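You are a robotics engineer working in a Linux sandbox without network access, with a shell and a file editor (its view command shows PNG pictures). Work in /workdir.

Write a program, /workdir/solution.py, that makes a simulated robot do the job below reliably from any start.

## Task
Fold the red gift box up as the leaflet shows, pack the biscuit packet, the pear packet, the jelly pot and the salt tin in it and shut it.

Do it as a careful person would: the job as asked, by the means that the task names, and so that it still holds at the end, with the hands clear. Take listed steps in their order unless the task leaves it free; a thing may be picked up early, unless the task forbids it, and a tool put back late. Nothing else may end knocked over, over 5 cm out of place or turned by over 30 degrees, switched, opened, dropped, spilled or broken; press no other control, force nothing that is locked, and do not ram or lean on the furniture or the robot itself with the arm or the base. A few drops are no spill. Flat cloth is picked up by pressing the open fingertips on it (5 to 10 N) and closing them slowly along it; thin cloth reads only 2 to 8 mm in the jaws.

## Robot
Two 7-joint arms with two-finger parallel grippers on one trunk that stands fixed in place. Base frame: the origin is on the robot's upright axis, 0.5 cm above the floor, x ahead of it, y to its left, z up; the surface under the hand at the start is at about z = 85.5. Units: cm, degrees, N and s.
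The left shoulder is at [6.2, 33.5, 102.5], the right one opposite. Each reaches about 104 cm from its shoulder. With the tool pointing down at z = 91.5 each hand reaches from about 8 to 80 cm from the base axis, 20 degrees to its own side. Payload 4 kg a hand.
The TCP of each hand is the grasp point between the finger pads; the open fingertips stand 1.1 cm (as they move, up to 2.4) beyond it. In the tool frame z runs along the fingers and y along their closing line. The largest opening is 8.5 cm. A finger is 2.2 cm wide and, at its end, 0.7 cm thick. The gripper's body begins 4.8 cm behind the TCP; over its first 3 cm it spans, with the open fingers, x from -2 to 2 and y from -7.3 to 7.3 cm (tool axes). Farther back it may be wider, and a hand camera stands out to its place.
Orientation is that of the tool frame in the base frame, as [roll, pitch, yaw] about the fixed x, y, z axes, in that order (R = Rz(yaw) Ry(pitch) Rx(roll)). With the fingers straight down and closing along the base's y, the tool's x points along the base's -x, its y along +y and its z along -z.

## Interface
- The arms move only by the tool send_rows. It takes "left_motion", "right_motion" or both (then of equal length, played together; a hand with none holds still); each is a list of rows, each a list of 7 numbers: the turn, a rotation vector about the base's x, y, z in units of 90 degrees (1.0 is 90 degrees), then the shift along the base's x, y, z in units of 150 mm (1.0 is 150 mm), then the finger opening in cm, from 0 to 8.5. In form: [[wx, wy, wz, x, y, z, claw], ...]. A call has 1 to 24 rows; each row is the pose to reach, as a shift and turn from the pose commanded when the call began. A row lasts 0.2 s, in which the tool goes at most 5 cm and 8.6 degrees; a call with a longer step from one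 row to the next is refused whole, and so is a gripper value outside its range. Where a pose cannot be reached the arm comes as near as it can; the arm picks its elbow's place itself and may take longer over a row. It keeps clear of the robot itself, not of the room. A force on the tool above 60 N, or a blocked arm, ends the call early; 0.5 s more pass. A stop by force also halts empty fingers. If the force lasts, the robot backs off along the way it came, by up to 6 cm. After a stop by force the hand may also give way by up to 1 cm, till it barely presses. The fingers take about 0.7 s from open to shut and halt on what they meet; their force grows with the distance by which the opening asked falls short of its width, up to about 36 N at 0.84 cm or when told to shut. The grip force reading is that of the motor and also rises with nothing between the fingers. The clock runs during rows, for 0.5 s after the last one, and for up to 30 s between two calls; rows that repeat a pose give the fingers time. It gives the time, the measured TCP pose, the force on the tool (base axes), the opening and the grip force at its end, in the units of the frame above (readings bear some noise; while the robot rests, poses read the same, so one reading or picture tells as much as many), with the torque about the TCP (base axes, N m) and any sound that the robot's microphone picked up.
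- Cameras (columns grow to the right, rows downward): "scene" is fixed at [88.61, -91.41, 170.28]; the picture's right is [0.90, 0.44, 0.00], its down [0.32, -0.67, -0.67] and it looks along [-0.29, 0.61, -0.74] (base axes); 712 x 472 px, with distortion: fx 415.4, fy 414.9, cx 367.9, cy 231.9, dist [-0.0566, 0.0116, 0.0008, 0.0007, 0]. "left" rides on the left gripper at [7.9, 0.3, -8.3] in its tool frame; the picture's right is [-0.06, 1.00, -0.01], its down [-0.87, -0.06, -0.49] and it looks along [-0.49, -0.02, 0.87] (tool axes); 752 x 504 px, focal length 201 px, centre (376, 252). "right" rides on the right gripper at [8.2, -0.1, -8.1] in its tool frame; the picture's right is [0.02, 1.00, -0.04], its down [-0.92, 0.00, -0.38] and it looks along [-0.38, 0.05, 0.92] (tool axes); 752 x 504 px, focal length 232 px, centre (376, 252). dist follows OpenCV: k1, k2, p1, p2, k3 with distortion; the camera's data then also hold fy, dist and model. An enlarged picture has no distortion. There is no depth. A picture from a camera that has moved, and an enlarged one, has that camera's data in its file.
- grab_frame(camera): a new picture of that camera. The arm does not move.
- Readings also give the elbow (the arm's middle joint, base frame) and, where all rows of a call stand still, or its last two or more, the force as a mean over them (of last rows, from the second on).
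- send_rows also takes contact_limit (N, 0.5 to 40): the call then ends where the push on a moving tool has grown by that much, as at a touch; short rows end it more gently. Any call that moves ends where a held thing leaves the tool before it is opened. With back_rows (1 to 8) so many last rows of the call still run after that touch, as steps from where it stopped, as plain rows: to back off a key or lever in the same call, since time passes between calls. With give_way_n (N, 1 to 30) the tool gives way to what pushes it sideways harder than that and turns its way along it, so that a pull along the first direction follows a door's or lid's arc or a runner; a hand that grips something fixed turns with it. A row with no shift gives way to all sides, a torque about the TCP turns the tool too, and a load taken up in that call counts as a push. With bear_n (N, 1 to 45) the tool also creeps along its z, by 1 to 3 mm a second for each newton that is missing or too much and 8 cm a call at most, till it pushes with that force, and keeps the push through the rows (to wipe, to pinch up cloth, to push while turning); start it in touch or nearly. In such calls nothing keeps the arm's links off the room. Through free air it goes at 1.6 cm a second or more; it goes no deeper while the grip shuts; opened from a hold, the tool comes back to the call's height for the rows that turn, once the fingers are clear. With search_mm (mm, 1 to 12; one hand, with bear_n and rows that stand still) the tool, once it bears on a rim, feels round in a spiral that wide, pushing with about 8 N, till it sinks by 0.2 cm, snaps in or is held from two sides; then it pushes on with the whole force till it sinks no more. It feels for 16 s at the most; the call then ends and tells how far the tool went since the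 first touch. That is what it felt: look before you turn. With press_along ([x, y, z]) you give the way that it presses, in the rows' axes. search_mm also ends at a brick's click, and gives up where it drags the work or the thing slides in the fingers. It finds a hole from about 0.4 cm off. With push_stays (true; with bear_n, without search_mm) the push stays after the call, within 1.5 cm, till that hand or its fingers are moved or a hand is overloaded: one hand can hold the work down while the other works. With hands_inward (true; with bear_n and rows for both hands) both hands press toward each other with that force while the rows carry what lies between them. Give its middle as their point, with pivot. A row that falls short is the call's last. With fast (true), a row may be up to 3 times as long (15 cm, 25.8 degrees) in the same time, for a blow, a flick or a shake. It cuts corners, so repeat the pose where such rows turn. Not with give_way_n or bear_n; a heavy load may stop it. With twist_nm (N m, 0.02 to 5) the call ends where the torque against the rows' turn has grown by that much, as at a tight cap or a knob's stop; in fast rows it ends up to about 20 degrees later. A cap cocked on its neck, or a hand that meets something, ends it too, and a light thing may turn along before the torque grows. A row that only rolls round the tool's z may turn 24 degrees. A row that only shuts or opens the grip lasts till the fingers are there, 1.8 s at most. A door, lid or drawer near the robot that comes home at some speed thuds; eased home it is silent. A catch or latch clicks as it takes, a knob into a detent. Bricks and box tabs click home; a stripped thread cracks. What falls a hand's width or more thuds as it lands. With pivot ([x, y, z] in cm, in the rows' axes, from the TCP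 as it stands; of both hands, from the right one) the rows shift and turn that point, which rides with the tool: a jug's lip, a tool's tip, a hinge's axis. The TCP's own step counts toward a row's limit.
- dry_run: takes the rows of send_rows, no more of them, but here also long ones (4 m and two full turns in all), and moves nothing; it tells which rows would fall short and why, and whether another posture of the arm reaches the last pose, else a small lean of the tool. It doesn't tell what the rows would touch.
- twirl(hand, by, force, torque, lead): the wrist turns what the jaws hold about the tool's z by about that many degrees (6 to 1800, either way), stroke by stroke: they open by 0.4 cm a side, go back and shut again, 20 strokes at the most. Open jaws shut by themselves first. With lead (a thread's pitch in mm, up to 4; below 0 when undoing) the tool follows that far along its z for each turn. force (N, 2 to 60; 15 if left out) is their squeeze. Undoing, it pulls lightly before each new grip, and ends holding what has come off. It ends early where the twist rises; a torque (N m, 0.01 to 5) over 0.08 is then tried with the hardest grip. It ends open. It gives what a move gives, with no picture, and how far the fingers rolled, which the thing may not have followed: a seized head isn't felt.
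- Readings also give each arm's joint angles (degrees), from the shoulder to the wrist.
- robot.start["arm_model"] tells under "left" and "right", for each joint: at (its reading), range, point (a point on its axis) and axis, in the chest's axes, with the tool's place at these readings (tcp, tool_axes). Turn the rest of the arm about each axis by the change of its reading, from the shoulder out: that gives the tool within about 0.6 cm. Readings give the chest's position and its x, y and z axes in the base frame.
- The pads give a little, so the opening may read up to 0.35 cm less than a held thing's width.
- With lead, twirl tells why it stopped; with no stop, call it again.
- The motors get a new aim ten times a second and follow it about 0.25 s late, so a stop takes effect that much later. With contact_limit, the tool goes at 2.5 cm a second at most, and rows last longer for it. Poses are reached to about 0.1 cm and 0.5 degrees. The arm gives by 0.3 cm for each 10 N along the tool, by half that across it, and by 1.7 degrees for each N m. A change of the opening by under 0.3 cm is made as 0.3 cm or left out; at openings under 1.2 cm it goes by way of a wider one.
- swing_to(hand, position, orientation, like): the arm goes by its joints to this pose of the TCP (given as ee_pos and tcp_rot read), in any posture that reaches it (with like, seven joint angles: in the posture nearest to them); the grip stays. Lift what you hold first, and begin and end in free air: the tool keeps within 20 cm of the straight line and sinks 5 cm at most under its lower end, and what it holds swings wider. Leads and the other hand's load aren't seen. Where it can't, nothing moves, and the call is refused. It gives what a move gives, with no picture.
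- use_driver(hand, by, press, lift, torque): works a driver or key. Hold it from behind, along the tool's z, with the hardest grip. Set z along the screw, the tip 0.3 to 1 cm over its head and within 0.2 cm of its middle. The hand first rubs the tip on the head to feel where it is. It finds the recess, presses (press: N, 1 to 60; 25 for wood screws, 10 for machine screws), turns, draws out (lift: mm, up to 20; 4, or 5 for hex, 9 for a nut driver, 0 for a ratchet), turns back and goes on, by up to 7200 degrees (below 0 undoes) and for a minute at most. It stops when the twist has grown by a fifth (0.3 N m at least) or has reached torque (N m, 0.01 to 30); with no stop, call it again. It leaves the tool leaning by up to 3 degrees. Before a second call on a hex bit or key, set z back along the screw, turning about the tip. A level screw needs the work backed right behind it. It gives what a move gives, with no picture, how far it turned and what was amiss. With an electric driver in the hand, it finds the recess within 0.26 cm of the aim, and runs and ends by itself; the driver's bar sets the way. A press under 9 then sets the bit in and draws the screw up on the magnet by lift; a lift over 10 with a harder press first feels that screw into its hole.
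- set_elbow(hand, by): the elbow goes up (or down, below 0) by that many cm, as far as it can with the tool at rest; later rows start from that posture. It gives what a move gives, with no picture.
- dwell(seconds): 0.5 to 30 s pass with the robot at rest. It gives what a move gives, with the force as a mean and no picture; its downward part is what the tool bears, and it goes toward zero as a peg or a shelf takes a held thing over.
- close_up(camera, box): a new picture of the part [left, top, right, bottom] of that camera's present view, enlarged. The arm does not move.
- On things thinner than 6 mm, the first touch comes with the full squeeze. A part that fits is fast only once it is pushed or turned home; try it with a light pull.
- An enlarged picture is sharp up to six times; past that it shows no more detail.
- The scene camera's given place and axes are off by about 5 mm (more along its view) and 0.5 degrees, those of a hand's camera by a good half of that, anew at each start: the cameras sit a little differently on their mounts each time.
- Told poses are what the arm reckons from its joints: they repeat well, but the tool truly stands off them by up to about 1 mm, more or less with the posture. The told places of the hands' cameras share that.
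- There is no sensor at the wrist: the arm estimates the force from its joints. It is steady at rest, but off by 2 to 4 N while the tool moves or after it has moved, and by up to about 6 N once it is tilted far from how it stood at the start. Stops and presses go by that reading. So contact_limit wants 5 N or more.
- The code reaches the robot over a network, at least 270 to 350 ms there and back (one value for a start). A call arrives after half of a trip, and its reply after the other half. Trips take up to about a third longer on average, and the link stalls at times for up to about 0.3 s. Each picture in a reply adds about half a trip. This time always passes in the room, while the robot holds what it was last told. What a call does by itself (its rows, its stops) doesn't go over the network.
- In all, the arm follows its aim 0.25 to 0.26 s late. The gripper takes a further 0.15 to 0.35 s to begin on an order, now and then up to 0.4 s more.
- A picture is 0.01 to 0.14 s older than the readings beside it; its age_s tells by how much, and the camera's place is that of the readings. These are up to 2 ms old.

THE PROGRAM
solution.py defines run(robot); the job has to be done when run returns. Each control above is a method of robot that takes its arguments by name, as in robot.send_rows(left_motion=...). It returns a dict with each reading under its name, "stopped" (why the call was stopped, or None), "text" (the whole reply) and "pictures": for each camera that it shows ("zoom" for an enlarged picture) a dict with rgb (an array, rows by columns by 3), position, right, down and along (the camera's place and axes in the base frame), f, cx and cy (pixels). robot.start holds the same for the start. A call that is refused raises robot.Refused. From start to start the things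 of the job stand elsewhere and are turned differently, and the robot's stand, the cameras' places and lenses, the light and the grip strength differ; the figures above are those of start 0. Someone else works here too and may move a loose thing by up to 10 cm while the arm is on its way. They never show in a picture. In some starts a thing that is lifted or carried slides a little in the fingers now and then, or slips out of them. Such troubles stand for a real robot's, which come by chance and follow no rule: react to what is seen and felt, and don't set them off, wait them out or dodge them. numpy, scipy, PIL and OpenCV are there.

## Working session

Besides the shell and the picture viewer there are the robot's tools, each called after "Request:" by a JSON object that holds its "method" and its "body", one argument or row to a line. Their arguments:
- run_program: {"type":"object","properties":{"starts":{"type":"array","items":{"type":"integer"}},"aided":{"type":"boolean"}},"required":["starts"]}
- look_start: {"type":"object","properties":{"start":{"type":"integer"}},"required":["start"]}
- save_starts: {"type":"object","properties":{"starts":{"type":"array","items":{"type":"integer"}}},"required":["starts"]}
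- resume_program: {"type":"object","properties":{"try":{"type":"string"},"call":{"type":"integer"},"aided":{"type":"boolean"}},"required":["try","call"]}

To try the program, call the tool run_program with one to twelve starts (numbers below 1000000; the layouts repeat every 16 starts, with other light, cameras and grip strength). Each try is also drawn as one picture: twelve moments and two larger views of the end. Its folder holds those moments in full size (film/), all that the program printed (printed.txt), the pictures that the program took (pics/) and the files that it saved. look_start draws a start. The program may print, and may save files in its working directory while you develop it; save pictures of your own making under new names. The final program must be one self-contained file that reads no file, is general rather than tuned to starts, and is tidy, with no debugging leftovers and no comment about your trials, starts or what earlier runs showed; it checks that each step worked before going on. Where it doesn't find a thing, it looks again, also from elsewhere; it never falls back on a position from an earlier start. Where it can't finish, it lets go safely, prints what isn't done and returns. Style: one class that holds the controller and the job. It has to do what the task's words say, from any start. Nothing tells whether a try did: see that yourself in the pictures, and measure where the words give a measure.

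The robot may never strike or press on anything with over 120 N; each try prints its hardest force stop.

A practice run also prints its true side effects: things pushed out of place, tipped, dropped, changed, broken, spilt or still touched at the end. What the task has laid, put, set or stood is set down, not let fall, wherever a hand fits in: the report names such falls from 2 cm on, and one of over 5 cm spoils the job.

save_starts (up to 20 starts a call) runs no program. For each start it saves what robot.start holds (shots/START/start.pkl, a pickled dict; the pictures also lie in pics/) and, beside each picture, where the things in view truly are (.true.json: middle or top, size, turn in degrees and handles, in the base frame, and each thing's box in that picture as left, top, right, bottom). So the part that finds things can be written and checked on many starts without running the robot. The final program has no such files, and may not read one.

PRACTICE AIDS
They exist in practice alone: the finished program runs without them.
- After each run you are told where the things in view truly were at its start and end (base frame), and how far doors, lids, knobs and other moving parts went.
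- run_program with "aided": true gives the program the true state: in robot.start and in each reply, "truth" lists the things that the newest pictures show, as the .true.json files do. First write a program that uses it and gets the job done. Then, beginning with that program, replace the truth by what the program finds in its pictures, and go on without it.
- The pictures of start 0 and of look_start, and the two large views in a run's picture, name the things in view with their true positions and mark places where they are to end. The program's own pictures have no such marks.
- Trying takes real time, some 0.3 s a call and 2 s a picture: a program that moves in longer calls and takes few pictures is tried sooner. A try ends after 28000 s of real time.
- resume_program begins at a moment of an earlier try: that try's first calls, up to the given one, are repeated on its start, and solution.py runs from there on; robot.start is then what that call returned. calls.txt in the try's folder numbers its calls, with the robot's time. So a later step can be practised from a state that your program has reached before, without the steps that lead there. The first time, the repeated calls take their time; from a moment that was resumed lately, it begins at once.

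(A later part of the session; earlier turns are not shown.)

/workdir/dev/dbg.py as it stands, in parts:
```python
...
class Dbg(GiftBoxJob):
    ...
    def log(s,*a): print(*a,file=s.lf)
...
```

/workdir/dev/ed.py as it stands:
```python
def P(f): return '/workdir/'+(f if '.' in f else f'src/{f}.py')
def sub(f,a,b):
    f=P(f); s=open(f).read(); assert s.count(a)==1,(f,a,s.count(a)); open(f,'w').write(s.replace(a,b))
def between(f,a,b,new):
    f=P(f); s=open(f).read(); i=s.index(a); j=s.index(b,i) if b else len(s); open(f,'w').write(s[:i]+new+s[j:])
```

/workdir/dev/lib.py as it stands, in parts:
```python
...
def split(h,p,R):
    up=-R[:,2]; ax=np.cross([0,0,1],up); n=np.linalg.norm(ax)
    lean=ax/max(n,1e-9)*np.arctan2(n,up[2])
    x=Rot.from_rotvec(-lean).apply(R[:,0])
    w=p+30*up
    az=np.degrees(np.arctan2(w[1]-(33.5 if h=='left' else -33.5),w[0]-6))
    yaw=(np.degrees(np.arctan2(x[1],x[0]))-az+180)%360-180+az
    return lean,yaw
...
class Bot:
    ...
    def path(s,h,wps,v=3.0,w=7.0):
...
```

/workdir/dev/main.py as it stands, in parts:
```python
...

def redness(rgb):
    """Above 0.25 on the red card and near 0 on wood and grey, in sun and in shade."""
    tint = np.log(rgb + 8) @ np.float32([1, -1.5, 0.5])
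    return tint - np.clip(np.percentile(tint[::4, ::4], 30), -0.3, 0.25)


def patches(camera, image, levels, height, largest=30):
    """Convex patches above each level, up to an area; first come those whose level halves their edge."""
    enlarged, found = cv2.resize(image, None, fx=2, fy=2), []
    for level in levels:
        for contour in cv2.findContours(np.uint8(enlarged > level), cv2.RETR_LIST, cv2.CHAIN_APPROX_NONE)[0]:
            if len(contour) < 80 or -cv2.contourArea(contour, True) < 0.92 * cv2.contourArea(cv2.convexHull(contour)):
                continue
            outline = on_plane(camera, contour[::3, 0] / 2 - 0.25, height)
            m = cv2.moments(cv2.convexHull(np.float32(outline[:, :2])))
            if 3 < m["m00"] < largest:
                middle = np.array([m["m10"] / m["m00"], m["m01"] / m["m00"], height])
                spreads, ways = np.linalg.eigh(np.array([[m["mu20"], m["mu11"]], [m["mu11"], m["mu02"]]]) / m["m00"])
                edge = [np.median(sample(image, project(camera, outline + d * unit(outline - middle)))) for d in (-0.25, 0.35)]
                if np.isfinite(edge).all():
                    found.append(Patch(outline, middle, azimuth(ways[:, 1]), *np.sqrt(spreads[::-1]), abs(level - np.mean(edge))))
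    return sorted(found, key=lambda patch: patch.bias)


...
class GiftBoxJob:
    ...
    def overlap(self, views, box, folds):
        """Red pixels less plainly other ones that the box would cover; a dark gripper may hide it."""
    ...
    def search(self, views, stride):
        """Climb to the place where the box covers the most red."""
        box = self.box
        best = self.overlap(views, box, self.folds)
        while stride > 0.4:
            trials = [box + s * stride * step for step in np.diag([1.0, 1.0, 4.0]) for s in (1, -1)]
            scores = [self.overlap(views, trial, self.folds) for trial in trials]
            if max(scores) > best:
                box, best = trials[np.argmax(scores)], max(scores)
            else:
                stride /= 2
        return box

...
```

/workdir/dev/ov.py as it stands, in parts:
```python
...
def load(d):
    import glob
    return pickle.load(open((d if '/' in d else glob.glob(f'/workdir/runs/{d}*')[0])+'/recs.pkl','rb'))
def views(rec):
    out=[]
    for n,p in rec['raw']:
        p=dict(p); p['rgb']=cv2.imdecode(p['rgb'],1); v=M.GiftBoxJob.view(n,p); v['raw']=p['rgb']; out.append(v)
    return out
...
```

```bash
cd /workdir && cat > dev/acc.py <<'E'
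import sys,glob,re,numpy as np,collections
for pre in sys.argv[1:]:
    S=collections.defaultdict(list); G=collections.defaultdict(list); none=collections.Counter()
    for f in sorted(glob.glob(f'/workdir/runs/{pre}*/log.txt')):
        for l in open(f):
            if l.startswith(('SIGHT','GLANCE')):
                if l.startswith('GLANCE None'): none[(f.split('/')[-2],l[12:16])]+=1; continue
                for m in re.finditer(r'(\w{4})\[(.*?)\]L(-?[\d.]+)',l):
                    v=[*map(float,m[2].split(',')),float(m[3])]
                    (S if l[0]=='S' else G)[m[1]].append(v)
                    if np.abs(v[:3]).max()>0.4 or (l[0]=='S' and abs(v[3])>0.15): print('  ',f.split('/')[-2],l[:6],m[0])
    print(pre,dict(none))
    for t,D in (('S',S),('G',G)):
        for k,v in D.items():
            v=np.array(v); v=v[np.abs(v).max(1)<0.6]; print(' ',t,k,len(v),v.mean(0).round(2),v.std(0).round(2))
E
python3 dev/acc.py 071; python3 dev/acc.py 069 | grep -v start145 | tail -12; grep -h -E "SIGHT|GLANCE" runs/071_start145/log.txt | cut -c1-170
```

```text
   071_start109 SIGHT  jell[-0.02, 0.02, 0.05]L0.16
   071_start11 SIGHT  jell[0.08, -0.13, 0.64]L-0.08
   071_start145 SIGHT  jell[-0.51, -10.84, -0.56]L0.72
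   071_start145 SIGHT  salt[0.09, -0.04, -0.06]L0.33
   071_start145 SIGHT  bisc[0.09, -0.01, -0.13]L0.21
   071_start145 SIGHT  jell[-0.48, -10.84, -0.48]L0.68
   071_start145 SIGHT  salt[0.09, -0.08, -0.15]L0.37
   071_start145 SIGHT  jell[0.05, -0.01, -0.11]L0.34
   071_start145 SIGHT  bisc[0.1, -0.12, -0.2]L0.24
   071_start145 SIGHT  bisc[0.39, -0.17, -0.6]L0.24
   071_start145 SIGHT  bisc[0.08, 0.0, -0.1]L0.18
   071_start6 SIGHT  jell[-0.13, -0.0, -0.12]L0.35
   071_start6 SIGHT  jell[-0.09, 0.0, -0.06]L0.32
   071_start6 SIGHT  jell[0.02, 0.11, 0.14]L0.27
071 {('071_start11', 'bisc'): 1}
  S salt 65 [0.01 0.02 0.06 0.03] [0.07 0.06 0.11 0.07]
  S jell 62 [0.02 0.05 0.06 0.01] [0.08 0.06 0.1  0.1 ]
  S pear 62 [ 0.    0.04  0.03 -0.01] [0.07 0.06 0.09 0.04]
  S bisc 63 [-0.    0.01  0.03  0.03] [0.08 0.06 0.1  0.05]
  G bisc 34 [-0.01 -0.01  0.05  0.02] [0.06 0.09 0.07 0.03]
  G pear 35 [-0.03  0.02  0.04 -0.  ] [0.06 0.05 0.07 0.03]
  G jell 36 [ 0.01  0.04  0.05 -0.03] [0.07 0.07 0.1  0.05]
  G salt 33 [-0.01 -0.    0.03  0.02] [0.06 0.09 0.11 0.04]
   069_start161 SIGHT  salt[-0.03, -0.03, -0.14]L0.30
   069_start161 SIGHT  salt[-0.02, -0.02, -0.07]L0.22
   069_start161 SIGHT  salt[0.0, -0.03, -0.03]L0.18
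   069_start161 SIGHT  salt[0.02, -0.05, -0.12]L0.21
  S bisc 36 [ 0.01 -0.02 -0.01  0.04] [0.06 0.07 0.09 0.09]
  S pear 49 [ 0.05  0.04  0.03 -0.05] [0.07 0.06 0.09 0.1 ]
  S jell 52 [0.02 0.01 0.04 0.02] [0.06 0.04 0.08 0.1 ]
  S salt 70 [ 0.05 -0.    0.04  0.04] [0.06 0.04 0.09 0.1 ]
  G bisc 48 [-0.03 -0.02 -0.01  0.03] [0.06 0.08 0.11 0.07]
  G pear 48 [ 0.02  0.   -0.01 -0.03] [0.07 0.07 0.09 0.04]
  G jell 44 [ 0.01  0.01 -0.01  0.02] [0.06 0.08 0.1  0.08]
  G salt 48 [0.03 0.   0.01 0.03] [0.07 0.07 0.1  0.08]
SIGHT jell[-0.51, -10.84, -0.56]L0.72 pear[0.08, -0.02, -0.03]L0.01y-0 bisc[0.05, -0.08, -0.09]L0.07y1
SIGHT salt[0.09, -0.04, -0.06]L0.33 pear[0.07, 0.01, -0.09]L0.02y-0 bisc[0.05, -0.07, -0.14]L0.07y0
SIGHT salt[0.13, 0.01, -0.17]L0.13 jell[0.06, 0.05, -0.17]L0.13 pear[0.15, 0.08, -0.12]L0.12y-0 bisc[0.09, -0.01, -0.13]L0.21y1
SIGHT jell[-0.48, -10.84, -0.48]L0.68 pear[0.08, -0.01, -0.03]L0.02y-0 bisc[0.06, -0.08, -0.08]L0.07y0
GLANCE 0.1 bisc[0.04, -0.14, -0.08]L0.07y0
GLANCE 0.0 bisc[0.01, -0.13, -0.08]L0.07y0
GLANCE 0.0 bisc[0.03, -0.13, -0.08]L0.07y0
SIGHT salt[0.09, -0.08, -0.15]L0.37 jell[0.05, -0.01, -0.11]L0.34 pear[0.13, -0.0, -0.11]L0.04y-0 bisc[0.1, -0.12, -0.2]L0.24y0
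GLANCE 0.1 pear[0.09, -0.08, -0.11]L0.04y-0
GLANCE 0.0 pear[0.07, -0.07, -0.11]L0.04y0
GLANCE 0.0 pear[0.06, -0.09, -0.11]L0.04y-0
SIGHT salt[0.18, -0.03, -0.24]L0.14 jell[0.11, 0.04, -0.21]L0.08 pear[0.2, 0.07, -0.15]L0.12y-0 bisc[0.39, -0.17, -0.6]L0.24y1
GLANCE 0.1 jell[0.07, -0.0, -0.21]L0.08
GLANCE 0.0 jell[0.07, -0.04, -0.21]L0.08
GLANCE 0.1 jell[0.03, -0.01, -0.21]L0.08
SIGHT salt[0.12, 0.02, -0.17]L0.13 jell[0.06, 0.07, -0.18]L0.13 pear[0.14, 0.09, -0.1]L0.10y-0 bisc[0.08, 0.0, -0.1]L0.18y1
GLANCE 0.1 salt[0.08, -0.03, -0.17]L0.13
GLANCE 0.0 salt[0.07, -0.03, -0.17]L0.13
GLANCE 0.0 salt[0.04, -0.02, -0.17]L0.13
```

```bash
cd /workdir && cat dev/t_loc2.py; python3 dev/ov.py 069_start145 117; cat src/4_fold.py
```

```text
from ov import *
import time,multiprocessing as mp
def one(d):
    out=[]
    for r in load(d):
        if r['kind']!='locate' or r['tb'] is None: continue
        vs=[v for v in views(r)]; j=job(r); t=time.time()
        j.locate(vs,r['doubtful']); e=np.r_[j.local(np.r_[r['tb'][:2],0])[:2],r['tb'][2]-j.box[2]]
        fo=[(n,round(j.folds[n]),r['tf'].get(n),n in r.get('fresh',())) for n in r['doubtful']]
        out.append((d,r['n'],''.join(v['name'][0] for v in vs),e,fo,time.time()-t))
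    return out
if __name__=='__main__':
    cv2.setNumThreads(1)
    R=sum(mp.Pool(4).map(one,sys.argv[1].split(',')),[])
    for d,n,c,e,fo,t in R:
        if len(sys.argv)>2 or max(abs(e)/[0.35,0.35,2])>1 or any(b is not None and abs(a-b)>8 for _,a,b,_ in fo): print(d,n,c,e.round(2),fo)
    E=np.array([r[3] for r in R]); print(len(R),'mean',E.mean(0).round(2),'sd',E.std(0).round(2),'t',np.mean([r[5] for r in R]).round(2))
    # Folding the walls

    def pin(self, place, yaw, force):
        """The left fingertip holds the box's floor down."""
        def pose():
            return relaxed("left", self.at([*place, 1.1], tool(yaw, 35, 90)))

        for _ in range(4):
            aimed = self.box
            self.travel("left", shifted(pose(), 7 * UP))
            self.move("left", pose())
            self.look("left right")
            if np.linalg.norm((self.box - aimed)[:2]) < 0.7:
                return self.press("left", force)
            self.move("left", shifted(self.aim["left"], 7 * UP))
        self.require(False, "the box doesn't stay in its place")

    def draw_blank(self, way):
        """Drag the pinned blank along by the finger that holds it down."""
        self.press("left", 12)
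        self.move("left", shifted(self.aim["left"], 1.5 * self.axes @ way), step=0.2)
        self.press("left", 40)
        self.box = self.box + self.axes @ way
        self.look("left right")

    def pry(self, hinge, outward, length, preload):
        """Lift a flat panel's free edge by friction: push it toward its hinge and rise along its arc.

        Where the finger finds no table, the table's edge would stop it, so the card is drawn out over that edge.
        """
        way, depth = heading(outward), 0.8

        def at(radius, height):
            return self.at(np.r_[hinge, height] + radius * way, tool(outward + 180), corner=(PAD, 0))

        self.travel("right", at(length + 0.7, 8))
        if self.force("left")[2] < 20:
            self.press("left", 40)
        self.move("right", at(length + 0.7, 2), at(length + 0.6, 0.4), at(length + 0.6, -0.2), at(length + 0.6, -0.45))
        if self.local(fingertip(self.measured("right")))[2] < -0.25:
            self.move("right", at(length + 2, 8))
            self.draw_blank(way)
            self.move("right", at(length + 0.7, 2))
        self.move("right", *[at(length - d, -0.2) for d in (-0.6, -0.5, 0.3, depth)])
        for _ in range(4):
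            missing = preload - way @ self.force("right")
            if missing < 2 or depth > 2.4:
                break
            depth += missing / STIFFNESS
            self.move("right", at(length - depth, -0.2))
        slid = length - way @ self.axes.T @ (self.measured("right")[0] - at(0, 0)[0])
        self.move("right", *[at(length * cos(a) - np.interp(a, [24, 64], [depth, slid]),
                                length * sin(a) - np.interp(a, [40, 56], [0, 0.8])) for a in range(0, 81, 4)])

    def crease(self, hand, way_in, way_out, limit=16):
        """Push a panel well past its place, give the fold time to set and let it spring back. False if it jams."""
        self.move(hand, *way_in, step=1.1, contact_limit=limit)
        short = [np.linalg.norm(self.aim[hand][0] - pose[0]) for pose in way_in]
        if short[-1] > 1.2:
            self.move(hand, *way_in[np.argmin(short)::-1], over(way_in[0]), step=1.5)
            return False
        self.wait()
        return self.move(hand, *way_out, step=2.0)

    def fold_until(self, cameras, panel, least, action):
        """Repeat an action till it goes through and the cameras see the panel folded far enough."""
        for _ in range(5):
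            through = action()
            self.folds[panel] = 90.0
            self.look(cameras, panel)
            if through and self.folds[panel] >= least:
                self.folds[panel] = 90.0
                return
        self.require(False, f"the {panel} panel doesn't stay folded")

    def raise_front(self):
        def at(u, v, z):
            return self.at([u, v, z], tool(0), corner=(PAD, 0))

        self.pry([-6.1, 5.5], 180, 5.83, 20)
        self.move("right", at(-11.5, 5.5, 3.4), step=1.2)
        self.move("right", at(-11.5, -1.8, 2.2))
        return self.crease("right", [at(-8, -1.8, 3.4), at(-2.7, -1.8, 3.4), at(-1.95, -1.8, 2.25)],
                           [at(-3.5, -1.8, 4), at(-8.5, -1.8, 4), at(-10, -1.8, 9)], 30)

    def raise_right_back_ear(self):
        def at(v, z):
            return self.at([8.2, -v, z], tool(90), corner=(PAD, 0))

        self.pry([8.2, -9.85], -90, 5.72, 12)
        return self.crease("right", [at(9, 3.4), at(6.8, 3.3), at(5.9, 2.3)], [at(8, 4.3), at(12, 4.3), at(14, 9)], 30)

    def sweep_ear(self, hand, end):
        """Turn in the ear on the hand's side of the upright front (end -1) or back (end 1) wall.

        The finger rises as it goes, and the back wall is pressed less from halfway on,
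        so that the ear's corner doesn't catch on the card below it.
        """
        s = SIDE[hand]

        def at(angle, lift=0.0):
            height = lift + (np.interp(angle, [60, 110], [3.1, 3.7]) if end > 0 else np.interp(angle, [-20, 70], [1.8, 3.0]))
            if hand == "right":
                axes = tool(0)
            elif end < 0:
                axes = tool(50, 20, 130)
            else:
                axes = tool(np.clip(0.7 * angle, 0, 72), 45 - 0.15 * max(0, angle), 115 + 0.25 * max(0, angle))
            normal = np.array([end * cos(angle), s * sin(angle), 0])
            along = np.array([-end * sin(angle), s * cos(angle), 0])
            stand_off = PAD * abs(axes[:, 0] @ normal) + 1.2 * abs(axes[:, 1] @ normal)
            radius = 3.7 if end > 0 and angle < 50 else 4.3
            return relaxed(hand, self.at([6.1 * end, 9.85 * s, height] + radius * along + stand_off * normal, axes))

        way = [at(a) for a in np.linspace(-20 if end > 0 else -55, 155, 20)]
        self.travel(hand, over(way[0]))
        if not self.move(hand, way[0], step=1.0, contact_limit=7):
            self.move(hand, over(way[0]), step=1.5)
            return False
        if end > 0 and self.move(hand, *way[:11], step=1.1, contact_limit=16):
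            self.press(OTHER[hand], 15)
            del way[:10]
        return self.crease(hand, way, [at(a) for a in range(140, 49, -15)] + [at(50, 6)])

    def raise_back(self):
        """Lever the back wall up by its right ear, stroke by stroke, and keep hold of that ear."""
        def grasp(angle, lean):
            place = np.array([6.1, -9.85, 0]) + rotation(-V, angle) @ [2.1, 0, 2.0]
            return self.at(place, tool(0, lean, 180))

        def roomy(ahead, lean):
            return stretch("right", shifted(self.tipped("right", grasp(90, lean)), ahead * self.axes[:, 0])) > NEAREST

        ahead, last_lean = next((pair for pair in itertools.product(range(9), range(42, 31, -1)) if roomy(*pair)), (8, 32))
        for _ in range(7):
            angle = self.folds["back"]
            leans = np.arange(max(-35, angle + last_lean - 89.5), 20)
            lean = next((a for a in leans if stretch("right", backed(grasp(angle, a), 5)) < FARTHEST + 1), 20)
            pose = opened(grasp(angle, lean), 6)
            self.travel("right", backed(pose, 5))
            self.move("right", pose, step=1.5)
            top = angle + last_lean - lean
            if 0.1 < self.grip("right", 0) < 0.5:
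                if top > 86:
                    if ahead and "left" in self.unloaded:
                        self.advance(ahead * self.axes[:, 0])
                    self.let_go("left", 0)
                    self.park("left")
                    self.turn_back(89.5 - angle)
                    self.press("right", 35)
                    self.folds["back"] = 91.5
                    if self.back_stands():
                        return self.look("left")
                else:
                    self.turn_back(top - angle)
                    self.wait()
                    self.folds["back"] = 0.6 * top - 7
                    self.turn_back(self.folds["back"] - top)
            self.release_ear()
        self.require(False, "the back wall doesn't come up")

    def turn_back(self, angle, step=4.0):
        self.move("right", *arc(self.aim["right"], self.point([6.1, 0, 0.1]), -self.axes[:, 1], angle, step))

    def advance(self, shift):
        """Both hands draw the box along without turning it, to give the right arm room."""
        left, right = ([relaxed(hand, shifted(self.aim[hand], share * shift)) for share in np.linspace(0, 1, 24)] for hand in SIDE)
        self.note(self.robot.send_rows(**self.rows("left", left), **self.rows("right", right)))
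        for hand, path in zip(SIDE, (left, right)):
            self.aim[hand] = opened(self.measured(hand), 0) if self.reply["stopped"] else path[-1]
        self.unloaded["left"] = opened(self.measured("left"), 0)
        self.box = self.box + (self.aim["right"][0] - right[0][0]) * [1, 1, 0]

    def back_stands(self):
        """False if the ear has slipped in the jaws, so that the back wall is seen to have sprung back."""
        views, sprung = [self.snap("left")], {**self.folds, "back": 46.0}
        if self.overlap(views, self.box, sprung) > self.overlap(views, self.box, self.folds):
            self.folds = sprung
        return self.folds["back"] > 80

    def release_ear(self, *doubtful):
        self.ease("right")
        self.grip("right", 6)
        self.move("right", backed(self.aim["right"], 5))
        self.look("left right", "back", *doubtful)

    def square_front(self, hand):
        """Push the front wall upright again, so that its ears lie low and out of the way."""
        def at(u, z):
            return relaxed(hand, self.at([u, 5 * SIDE[hand], z], tool(0, 20 * (hand == "left"), 160), corner=(PAD, 0)))

        self.travel(hand, at(-9, 9))
        self.move(hand, at(-9, 4.5), at(-7.5, 4.5), step=1.5)
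        self.move(hand, at(-6.1, 4.5), step=0.3)
        self.move(hand, at(-9, 4.5), at(-8, 10))

    def push_wing_back(self):
        """Bend the left wing backward, out of the way of the rising side panel."""
        way = [relaxed("left", self.at([6 + 4.2 * sin(a), 9.25 + 4.2 * cos(a), 12.3], tool(-40, 35, 140), corner=(PAD, 0)))
               for a in range(-30, 51, 16)]
        self.travel("left", shifted(way[0], -2 * self.axes[:, 0]))
        self.move("left", *way, step=0.8)
        self.wait(2)
        self.move("left", *way[::-1])
        self.folds["left wing"] = -21.0

    def tipped(self, holder, pose, share=1.0):
        """A pose that goes along as the box is tipped over the floor's edge on the holding hand's side."""
        s = SIDE[holder]
        return turned(pose, self.point([0, 10.05 * s, 0]), -s * self.axes[:, 0], share * TIP[holder])

    def raise_side(self, hand):
        """The other hand tips the box so that a finger gets under the side panel and stands it up."""
        s, holder = SIDE[hand], OTHER[hand]

        def at(radius, angle):
            place = [-0.5, s * (10.2 + radius * cos(angle)), radius * sin(angle)]
            pose = self.at(place, rotation(V, -10) @ tool(-90 * s, 45, 90 * s), corner=(PAD, 0))
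            return relaxed(hand, self.tipped(holder, pose))

        self.ease(holder)
        tipping = [self.tipped(holder, self.aim[holder], share) for share in np.linspace(0, 1, 10)]
        self.travel(hand, at(14, 20))
        self.move(holder, *tipping)
        self.press(holder, 12)
        self.move(hand, at(12.9, -3), at(10.7, -14), step=1.1)
        way = (10.2, -5), (9.8, 5), (9.4, 20), (9.2, 38), (9.1, 55), (8.3, 66), (7, 76), (5.3, 85), (5, 92)
        raised = self.crease(hand, [at(*place) for place in way], [at(6.5, 70), at(9, 50), at(14, 40)])
        self.ease(holder)
        self.move(holder, *tipping[::-1])
        self.press(holder, 15)
        if "back" in self.locked:
            return raised
        if not self.back_stands():
            self.release_ear("left wall")
            self.raise_back()
            return False
        if self.folds["back"] > 90:
            self.slacken_back()
        return raised

    def slacken_back(self):
        """Let the back wall lean out a little, so that the side's rim passes inside its top corner."""
        self.press("right", 7)
        self.ease("right")
        self.turn_back(-4, 1)
        self.press("right", 7)
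        self.folds["back"] -= 4

    def roll_side(self, hand):
        """One open finger rolls the lining over the ears; then both squeeze it onto the wall."""
        s, wide = SIDE[hand], 4.2

        def at(v, z, lean, gap=wide, pitch=None):
            axes = rotation(-V, pitch or fitting) @ tool(0, lean, 90 * s)
            return self.at([1, s * v, z], axes, gap, (0, s * gap / 2))

        fitting = next((a for a in range(22, 36) if stretch(hand, at(6, 2.6, 0, pitch=a)) < FARTHEST + 1), 36)
        self.travel(hand, at(20.5, 8.5, 20))
        self.move(hand, at(19.2, 6.8, 20), *[at(10.4 + r * cos(a), r * sin(a), 13 + a / 5)
                                           for r, a in zip((9.5, 9, 8.6, 8.3, 8.3), range(45, 86, 10))], step=1.0)
        self.move(hand, *[at(10.4 - r * cos(a), 6 + r * sin(a), 30) for r, a in ((2.3, 70), (2.8, 50), (3.4, 30), (3.7, 10), (3.7, 0))],
                  step=0.5)
        self.move(hand, *[at(10.3 - wide * cos(a), z, a) for a, z in ((20, 4.8), (10, 3.7), (0, 2.6))],
                  step=0.5, turn=3.0)
        for gap in (3.4, 2.6, 1.8, 1.2, 0.3):
            self.move(hand, *[at(10.25 - max(gap, 0.5), 2.2, 0, gap)] * 2)
        doubled = 0.5 < self.gap(hand) < 0.9
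        self.let_go(hand)
        return doubled

    def seat_tabs(self, hand):
        """Press on the side wall's rim till its two tabs have clicked into the slots."""
        pose = relaxed(hand, self.at([0, 9.8 * SIDE[hand], 6.3], tool(0, 28, 180), corner=(-PAD, 0)))
        self.travel(hand, shifted(pose, 2 * UP))
        self.grip(hand, 0)
        self.move(hand, pose, step=1.0)
        for force in (10, 18, 28):
            self.press(hand, force)
            self.wait(1)
            self.ease(hand)
            if self.clicks >= 2:
                break
        self.let_go(hand, 0)
        return self.clicks >= 2

    def wall_grip(self, hand, box=None):
        return self.at([-2.3, 9.85 * SIDE[hand], 3.0], tool(0, 30, 180), box=box)

    def hold_wall(self, hand):
        for _ in range(3):
            pose = opened(self.wall_grip(hand), 3)
            self.travel(hand, shifted(pose, self.axes @ [-2, 0, 7]))
            self.look(hand)
            self.move(hand, opened(self.wall_grip(hand), 3), step=1.5)
            if 0.5 < self.grip(hand, 0) < 0.9:
                return self.press(hand, 12)
            self.let_go(hand)
        self.require(False, f"the {hand} wall can't be held")

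    def slide(self, holder, needs, dislike):
        """Slide the box, within the room that the blank took, to where the poses `needs(box)` are in easy reach."""
        room = cv2.convexHull(np.float32([corner for panel in PANELS.values() for corner in panel[3]]))

        def cost(box):
            strains = [strain(*need) ** 2 for need in needs(box) + [(holder, self.wall_grip(holder, box))]]
            return 3 * sum(strains) + dislike(box) + np.abs(box - self.box) @ [0.3, 0.3, 0.1]

        places = []
        for u, v, turn in itertools.product(range(-3, 6), range(-2, 13), range(-40, 41, 5)):
            corners = np.array(PANELS["floor"][3]) @ rotation(UP, turn)[:2, :2].T + [u, v]
            if all(cv2.pointPolygonTest(room, tuple(corner), True) > -0.6 for corner in corners):
                places.append(np.r_[self.point([u, v, 0], self.blank)[:2], self.blank[2] + turn])
        goal = min(places, key=cost)
        self.ease(holder)
        start, middle, change = self.aim[holder], self.point([0, 0, 0]), goal - self.box
        self.move(holder, *[shifted(turned(start, middle, UP, t * change[2]), [*(t * change[:2]), 0.15])
                            for t in np.linspace(0, 1, 12)])
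        self.box = goal
        self.press(holder, 12)

    def toward_leaflet(self, box):
        """Dislike of places that leave the right hand little room on the box's right."""
        side = heading(self.blank[2] + 90)[:2]
        return (12 - side @ (box - self.blank)[:2]) ** 2

    def fold_side(self, hand):
        self.clicks = 0
        self.require(any(self.raise_side(hand) and self.roll_side(hand) for _ in range(4)), f"the {hand} side doesn't roll over")
        parts = [f"{hand} {part}" for part in ("wall", "rim", "lining", "front ear", "back ear")]
        self.folds.update(dict.fromkeys(parts, 90.0), front=89.0, back=88.5)
        self.locked.update(parts, ["front", "back"])
        for _ in range(3):
            self.look(hand)
            if self.seat_tabs(hand):
                return
        self.require(False, f"the {hand} side doesn't lock")

    def fold_walls(self):
        self.pin([5, 7.5], -40, 40)
        self.fold_until("left right", "front", 78, self.raise_front)
        self.fold_until("left right", "right front ear", 70, lambda: self.sweep_ear("right", -1))
        self.square_front("right")
        self.fold_until("right", "right back ear", 70, self.raise_right_back_ear)
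        self.let_go("left", 0)
        slant = self.axes[:, 0] @ relaxed("left", self.at([0, 4.1, 1.1], tool(80, 35, 90)))[1][:, 2]
        self.pin(np.array([-0.7, 4.1]) + 10 * slant, 80, 20)
        self.raise_back()
        self.fold_until("left", "left front ear", 70, lambda: self.sweep_ear("left", -1))
        self.square_front("left")
        self.push_wing_back()
        self.travel("left", relaxed("left", self.at([0, 19, 10], tool(0, 45, 115))))
        self.look("left")
        self.fold_until("left", "left back ear", 70, lambda: self.sweep_ear("left", 1))
        self.fold_side("left")
        self.hold_wall("left")
        self.let_go("right")
        self.park("right")
        self.slide("left", lambda box: [("right", self.at([0, -v, 6], tool(0, 30, toward), box=box))
                                        for v, toward in ((21, -135), (10, 180))], self.toward_leaflet)
        self.look("right")
        self.fold_side("right")

    # Creasing the lid's flaps

    def wing_pose(self, hand, u, v, z, gap=4.6, box=None):
        """Jaws astride the upright lid's side; u and v place the near finger from the wing's hinge."""
        s = SIDE[hand]
        return self.at([6.6 + u, s * (9.25 + v), z], tool(-90 * s, 38, 90 * s), gap, (PAD, s * gap / 2), box)

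    def fold_wing(self, hand):
        """Sweep the wing round with one finger, then squeeze it toward the lid with both."""
        def at(*place):
            return self.wing_pose(hand, *place)

        self.travel(hand, backed(at(-4, 3.5, 11), 9), backed(at(3.3, 3.5, 11), 7))
        self.move(hand, at(3.3, 3.5, 11), step=2.0)
        self.move(hand, at(1.3, 3.6, 11), at(-1.2, 3.4, 10.6), at(-3.7, 2.6, 9.6), at(-4, 1.6, 10), at(-4, 0.5, 10.8),
                  at(-3.8, -1, 12), at(-3.4, -2, 13), *[at(-2.8, -2.7, 13, 3.0)] * 2, step=0.7)
        self.move(hand, *[at(-1.15, -2.7, 13, 1.35)] * 2, step=1.1)
        self.wait()
        squeezed = self.gap(hand) < 1.75
        return self.move(hand, at(-3.4, -1, 13), at(-3.4, 1.5, 13), backed(at(-3.4, 1.5, 13), 8), step=2.0) and squeezed

    def tuck_grip(self, lid, tuck, radius, gap=0.0, box=None):
        """The left jaws on the tuck flap; the lid and the flap lean forward from upright by these angles."""
        place = LID_HINGE + 2 * V + LID * rotation(-V, lid) @ UP + radius * rotation(-V, tuck) @ UP
        return self.at(place, rotation(-V, tuck) @ tool(90, 38, 90), gap, box=box)

    def fold_tuck(self):
        """Bend the tuck flap forward and the lid backward, which also leaves the box wide open."""
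        for _ in range(3):
            lid = self.folds["back"] + self.folds["lid"] - 90
            tuck = lid + self.folds["tuck"]
            self.travel("left", backed(self.tuck_grip(lid, tuck, 7.5, 7), 5), self.tuck_grip(lid, tuck, 7.5, 7))
            self.move("left", self.tuck_grip(lid, tuck, 3, 7), step=1.5)
            held = 0.1 < self.grip("left", 0) < 0.5
            if held:
                way = [self.tuck_grip(*angles, 2) for angles in np.linspace([lid, tuck], [-48, 57], 15)]
                self.move("left", *way)
                self.wait(5)
                self.move("left", *way[:7:-1])
                self.folds.update(lid=-24.0, tuck=62.0)
            self.grip("left", 4)
            self.move("left", backed(self.aim["left"], 9))
            self.look("left", "lid", "tuck")
            if held and self.folds["tuck"] > 40:
                return
        self.require(False, "the tuck flap doesn't stay folded")

    def crease_lid(self):
        for hand in ("right", "left"):
            holder = OTHER[hand]

            def needs(box):
                poses = [backed(self.wing_pose(hand, 3.3, 3.5, 11, box=box), 7)]
                if hand == "left":
                    poses.append(self.tuck_grip(0, 0, 7.5, box=box))
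                return [(hand, pose) for pose in poses]

            if hand == "left":
                self.hold_wall(holder)
                self.let_go(hand)
            self.park(hand)
            self.slide(holder, needs, self.toward_leaflet)
            self.look(hand, "lid")
            self.fold_until(hand, f"{hand} wing", 70, lambda: self.fold_wing(hand))
        self.fold_tuck()
```

View /workdir/pics/m.png

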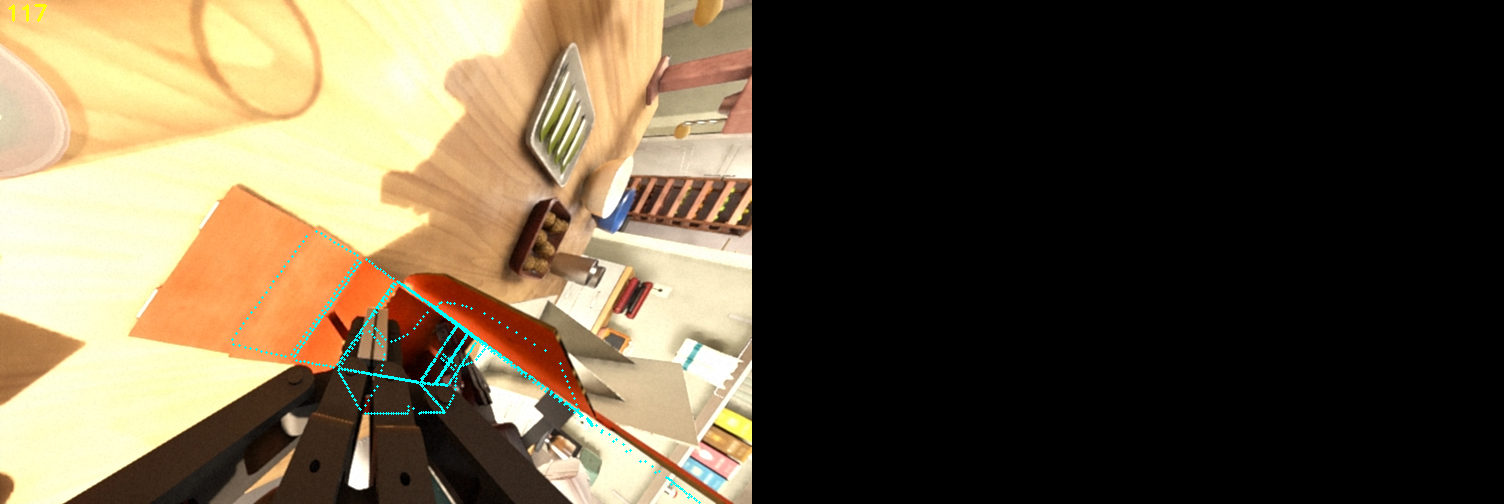

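```bash
cd /workdir/dev && cat > t_held.py <<'E'
from ov import *
import glob
out=[]
for d in sorted(glob.glob('/workdir/runs/06[4-9]_*')):
    try: R=load(d.split('/')[-1])
    except Exception as e: continue
    for r in R:
        if r['kind']=='locate' and r['tb'] is not None and r['state']['unloaded']:
            e=r['tb'][:3]-r['state']['box']; out.append((np.hypot(*e[:2]).round(1),abs(e[2]).round(1),d[-12:],r['n']))
out.sort(reverse=True); print(len(out)); print([(float(a),float(b),c,n) for a,b,c,n in out[:12]])
E
OMP_NUM_THREADS=1 python3 t_held.py
L=$(ls ../runs | grep ^069 | paste -sd,); time OMP_NUM_THREADS=1 python3 t_loc2.py $L > /tmp/base.txt; tail -1 /tmp/base.txt; wc -l /tmp/base.txt
```

```text
418
[(1.7, 6.7, '067_start115', 149), (0.7, 0.3, '069_start194', 132), (0.6, 2.9, '069_start158', 147), (0.6, 1.7, '069_start194', 162), (0.5, 1.6, '069_start162', 163), (0.5, 1.2, '069_start163', 96), (0.5, 1.0, '069_start158', 208), (0.5, 0.5, '067_start113', 116), (0.5, 0.4, '067_start109', 260), (0.5, 0.4, '067_start105', 202), (0.5, 0.3, '067_start117', 230), (0.4, 2.5, '069_start147', 96)]
376 mean [0.02 0.01 0.03] sd [0.11 0.33 0.51] t 0.64
8 /tmp/base.txt
real	1m6.094s
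user	2m8.219s
sys	0m0.862s
```

```bash
cd /workdir && grep -n "search(" src/*.py; python3 - <<'E'
import sys; sys.path.insert(0,'dev')
from ed import *
between('1_head','def redness(rgb):','def patches(','''def redness(rgb):
    """Above 0.25 on the red card and near 0 on wood and grey, also where the sun clips its red and turns it orange."""
    tint = np.log(rgb + 8) @ np.float32([1, -1.5, 0.5])
    clipped = np.clip((rgb[..., 0] - 242) / 10, 0, 1) * np.clip((190 - rgb[..., 1]) / 100, 0, 0.3)
    return tint + clipped - np.clip(np.percentile(tint[::4, ::4], 30), -0.3, 0.25)


''')
E
./build; cd dev; L=$(ls ../runs | grep ^069 | paste -sd,); OMP_NUM_THREADS=1 python3 t_loc2.py $L > /tmp/new.txt; cut -c1-150 /tmp/base.txt; echo; cut -c1-150 /tmp/new.txt
```

```text
src/2_motion.py:81:            slip = re.search(r"row (\d+).*left the tool", stop or "")
src/3_vision.py:119:    def search(self, views, stride):
src/3_vision.py:139:        expected, elsewhere = dict(self.folds), self.search(views, 4.0)
src/3_vision.py:193:        self.box = self.search(views[-1:], 4.0)
069_start145 117 l [0.17 6.01 1.33] [('left back ear', 90, 90.8, True)]
069_start145 135 lr [-0.08  0.07  0.15] [('back', 19, 40.6, True), ('left wall', -9, -3.5, True)]
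069_start147 89 l [ 0.63 -0.1   1.48] []
069_start163 89 l [0.53 0.08 1.17] []
069_start163 192 r [-0.15  0.4  -1.6 ] []
069_start163 238 l [-0.04 -0.43  0.45] [('left wing', 90, 91.8, True)]
069_start194 123 l [0.38 0.32 1.3 ] []
376 mean [0.02 0.01 0.03] sd [0.11 0.33 0.51] t 0.64

069_start145 135 lr [-0.08  0.08  0.13] [('back', 19, 40.6, True), ('left wall', -9, -3.5, True)]
069_start147 89 l [ 0.63 -0.1   1.48] []
069_start163 89 l [0.53 0.08 1.17] []
069_start163 192 r [-0.15  0.4  -1.6 ] []
069_start163 238 l [-0.04 -0.43  0.45] [('left wing', 90, 91.8, True)]
069_start194 123 l [0.38 0.32 1.3 ] []
376 mean [ 0.02 -0.01  0.03] sd [0.11 0.11 0.5 ] t 0.62
```

```bash
cd /workdir && python3 - <<'E'
import sys; sys.path.insert(0,'dev')
from ed import *
between('3_vision','    def search(self, views, stride):','            scores = [self.overlap','''    def search(self, views):
        """Climb to the place where the box covers the most red. While it is held down, it can't have gone far."""
        box, stride, reach = self.box, 4.0, 2.5 if self.unloaded else np.inf
        best = self.overlap(views, box, self.folds)
        while stride > 0.4:
            trials = [box + s * stride * step for step in np.diag([1.0, 1.0, 4.0]) for s in (1, -1)]
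            trials = [trial for trial in trials if np.linalg.norm((trial - self.box)[:2]) < reach]
''')
sub('3_vision','self.search(views, 4.0)','self.search(views)')
sub('3_vision','self.search(views[-1:], 4.0)','self.search(views[-1:])')
E
./build; cd dev; L=$(ls ../runs | grep ^069 | paste -sd,); OMP_NUM_THREADS=1 python3 t_loc2.py $L,067_start115 | cut -c1-150; cd ..; python3 dev/ov.py 069_start145 135; grep -h "^LOOK.*'BW'" runs/06[5-9]*/log.txt | sed 's/.*BW., //' | cut -d')' -f1 | awk -F', ' '{d=$1-$2; if (d<0) d=-d; if (d>4) print $0}' | paste -sd' '; cat dev/chk.py
```

```text
069_start145 135 lr [-0.08  0.08  0.13] [('back', 19, 40.6, True), ('left wall', -9, -3.5, True)]
069_start147 89 l [ 0.63 -0.1   1.48] []
069_start163 89 l [0.53 0.08 1.17] []
069_start163 192 r [-0.15  0.4  -1.6 ] []
069_start163 238 l [-0.04 -0.43  0.45] [('left wing', 90, 91.8, True)]
069_start194 123 l [0.38 0.32 1.3 ] []
389 mean [ 0.02 -0.01  0.03] sd [0.11 0.11 0.5 ] t 0.59
19, 40.6
from mock import *
import os
KIN=os.environ.get('KIN','1')=='1'; SKIP=os.environ.get('SKIP','').split(','); Arm.W=np.array(eval(os.environ.get('W','[1]*7')),float)
def handpts(pose,wrist=None):
    h=pose[2]/2; P=[]
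    for lo,hi in (([-1.1,h,0],[1.1,h+1.0,3.5]),([-2,h,3.5],[2,h+2.8,7]),([-2.5,0,7],[2.5,min(7.3,h+6),11]),([0,0,9],[9.5,2.5,14]),([-5.5,0,10.4],[4.5,4.5,14.4]),([-4,0,14],[4,4,38])):
        g=np.stack(np.meshgrid(*[np.linspace(a,b,max(2,int((b-a)/3)+1)) for a,b in zip(lo,hi)]),-1).reshape(-1,3); P+=[g,g*[1,-1,1]]
    return fingertip(pose)+(np.vstack(P)*[1,1,-1])@pose[1].T
def clearance(pose,points):
    h=pose[2]/2; S=(points-fingertip(pose))@pose[1]*[1,1,-1]; S[:,1]=abs(S[:,1])
    d=np.arange(0,12,0.5); wy=np.interp(d+0.25,[0,3.2,5.1,8.8,10,12],[h+0.7,h+1.3,h+3.15,6.3+0.22*h,5.8+0.3*h,4]); wx=np.interp(d,[0,3.4,3.5,8,9,12],[1.1,1.1,2,2,2.5,2.5])
    lo=np.r_[np.c_[-wx,np.where(d<6,h,-9),d],[[2,-9,9],[-5.5,-9,10.4]]]; hi=np.r_[np.c_[wx,wy,d+0.5],[[9.5,2.5,14],[2,2.5,14.4]]]
    g=np.maximum(lo-S[:,None],S[:,None]-hi); box=np.linalg.norm(np.maximum(g,0),axis=2)+np.minimum(g.max(2),0)
    g=np.c_[np.hypot(S[:,0],S[:,1])-4.0,10.4-S[:,2],S[:,2]-38]; cyl=np.linalg.norm(np.maximum(g,0),axis=1)+np.minimum(g.max(1),0)
    return min(box.min(),cyl.min())
def check(n):
    j=sim(n); bad={}
    def note(k,v): bad[k]=max(bad.get(k,-1e9),v)
    ring=np.array([heading(a) for a in range(0,360,15)]); IP={}
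    for k,(top,yaw,L,*_) in j.tt.items():
        sl=KINDS[k].slim; sh=ring if sl==1 else ring/np.abs(ring).max(1,keepdims=True)*[1,sl,0]; IP[k]=top+L/2*sh@rotation(UP,yaw).T
    F=j.point([*[(-11,-30.7),(1,-33),(-8,-31),(3,-35),(-16,-22.5),(-17,-26),(-6,-31),(-10,-35),(-24,-21.5),(-5,-33),(7,-32),(-28,-20),(-10,-23.5),(-3,-33),(-2,-37),(-8,-34)][n],0],j.blank)
    ST=np.array([F+[15*a,-b,25.5*a] for a in np.linspace(0,1,15) for b in range(0,30,2)])
    G=[[(19,17.5),(24,31)],[(9,31)],[(16,26),(18,41)],[(-3,30)],[(16,35)],[(28,17),(32,32)],[(25,27)],[(15.5,18.5),(18.5,29)],[(22,28),(27,36)],[(26,23),(19,37)],[(5,30),(7,41)],[(23,20),(30,34)],[(20,25)],[(20,26),(22,38)],[(6,30),(1.5,42)],[(23,27),(23,39)]][n]
    GL=np.array([j.point([*g,z],j.blank)+3.8*r for g in G for z in (8.7,7,5) for r in ring])
    for t in j.robot.tr:
        h,w,q=t['h'],t['w'],t['q']; k=f"{h[0]}:{w}"; pose=t['cmd'][h]
        if t['e']>0.3: note(k+' ERR',t['e'])
        for i,l in ((0,150),(2,120),(3,143),(4,170),(5,115),(6,170)):
            if abs(q[i])>l: note(k+f' j{i+1}',abs(q[i]))
        if t.get('swing'): note(k+' swing',1)
        hp=handpts(pose); c=clearance(t['cmd'][OTHER[h]],hp)
        if c<1: note(k+' hand',-c)
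        if w not in('pick','put','squeeze','carry','set_down'):
            left=[IP[x] for x in IP if x not in t['packed']]
            if left and (c:=clearance(pose,np.vstack(left)))<1: note(k+' item',-c)
        if (c:=clearance(pose,GL))<1.5: note(k+' glass',-c)
        if (c:=clearance(pose,ST))<1.5: note(k+' leaf',-c)
    bs=[];[bs.append(x) for t in j.robot.tr if t['box'] is not None and (x:=np.r_[rotation(UP,-j.blank[2])[:2,:2]@(t['box']-j.blank)[:2],t['box'][2]-j.blank[2]].round().astype(int).tolist())!=(bs[-1] if bs else [0,0,0])]
    if KIN:
        g={}
        for k,v in bad.items():
            if k.split()[1] not in('hand','item','leaf','glass'): g.setdefault(k.split()[0],[]).append(k.split()[1]+(f'={v:.1f}' if 'ERR' in k else ''))
        return f"{n} t{j.robot.t:.0f} "+' '.join(k+'('+','.join(v)+')' for k,v in list(g.items())[:6])
    bad={k:v for k,v in bad.items() if k.split()[1] in('hand','item','leaf','glass') and k not in SKIP}
    return f"{n} t{j.robot.t:.0f} {bs} "+'; '.join(f'{k} {v:.0f}' if abs(v)>9 else f'{k} {v:.1f}' for k,v in bad.items())
if __name__=='__main__':
    from multiprocessing import Pool
    for r in Pool(2).map(check,eval(sys.argv[1]) if len(sys.argv)>1 else range(16)): print(r.replace(', ',','))
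```

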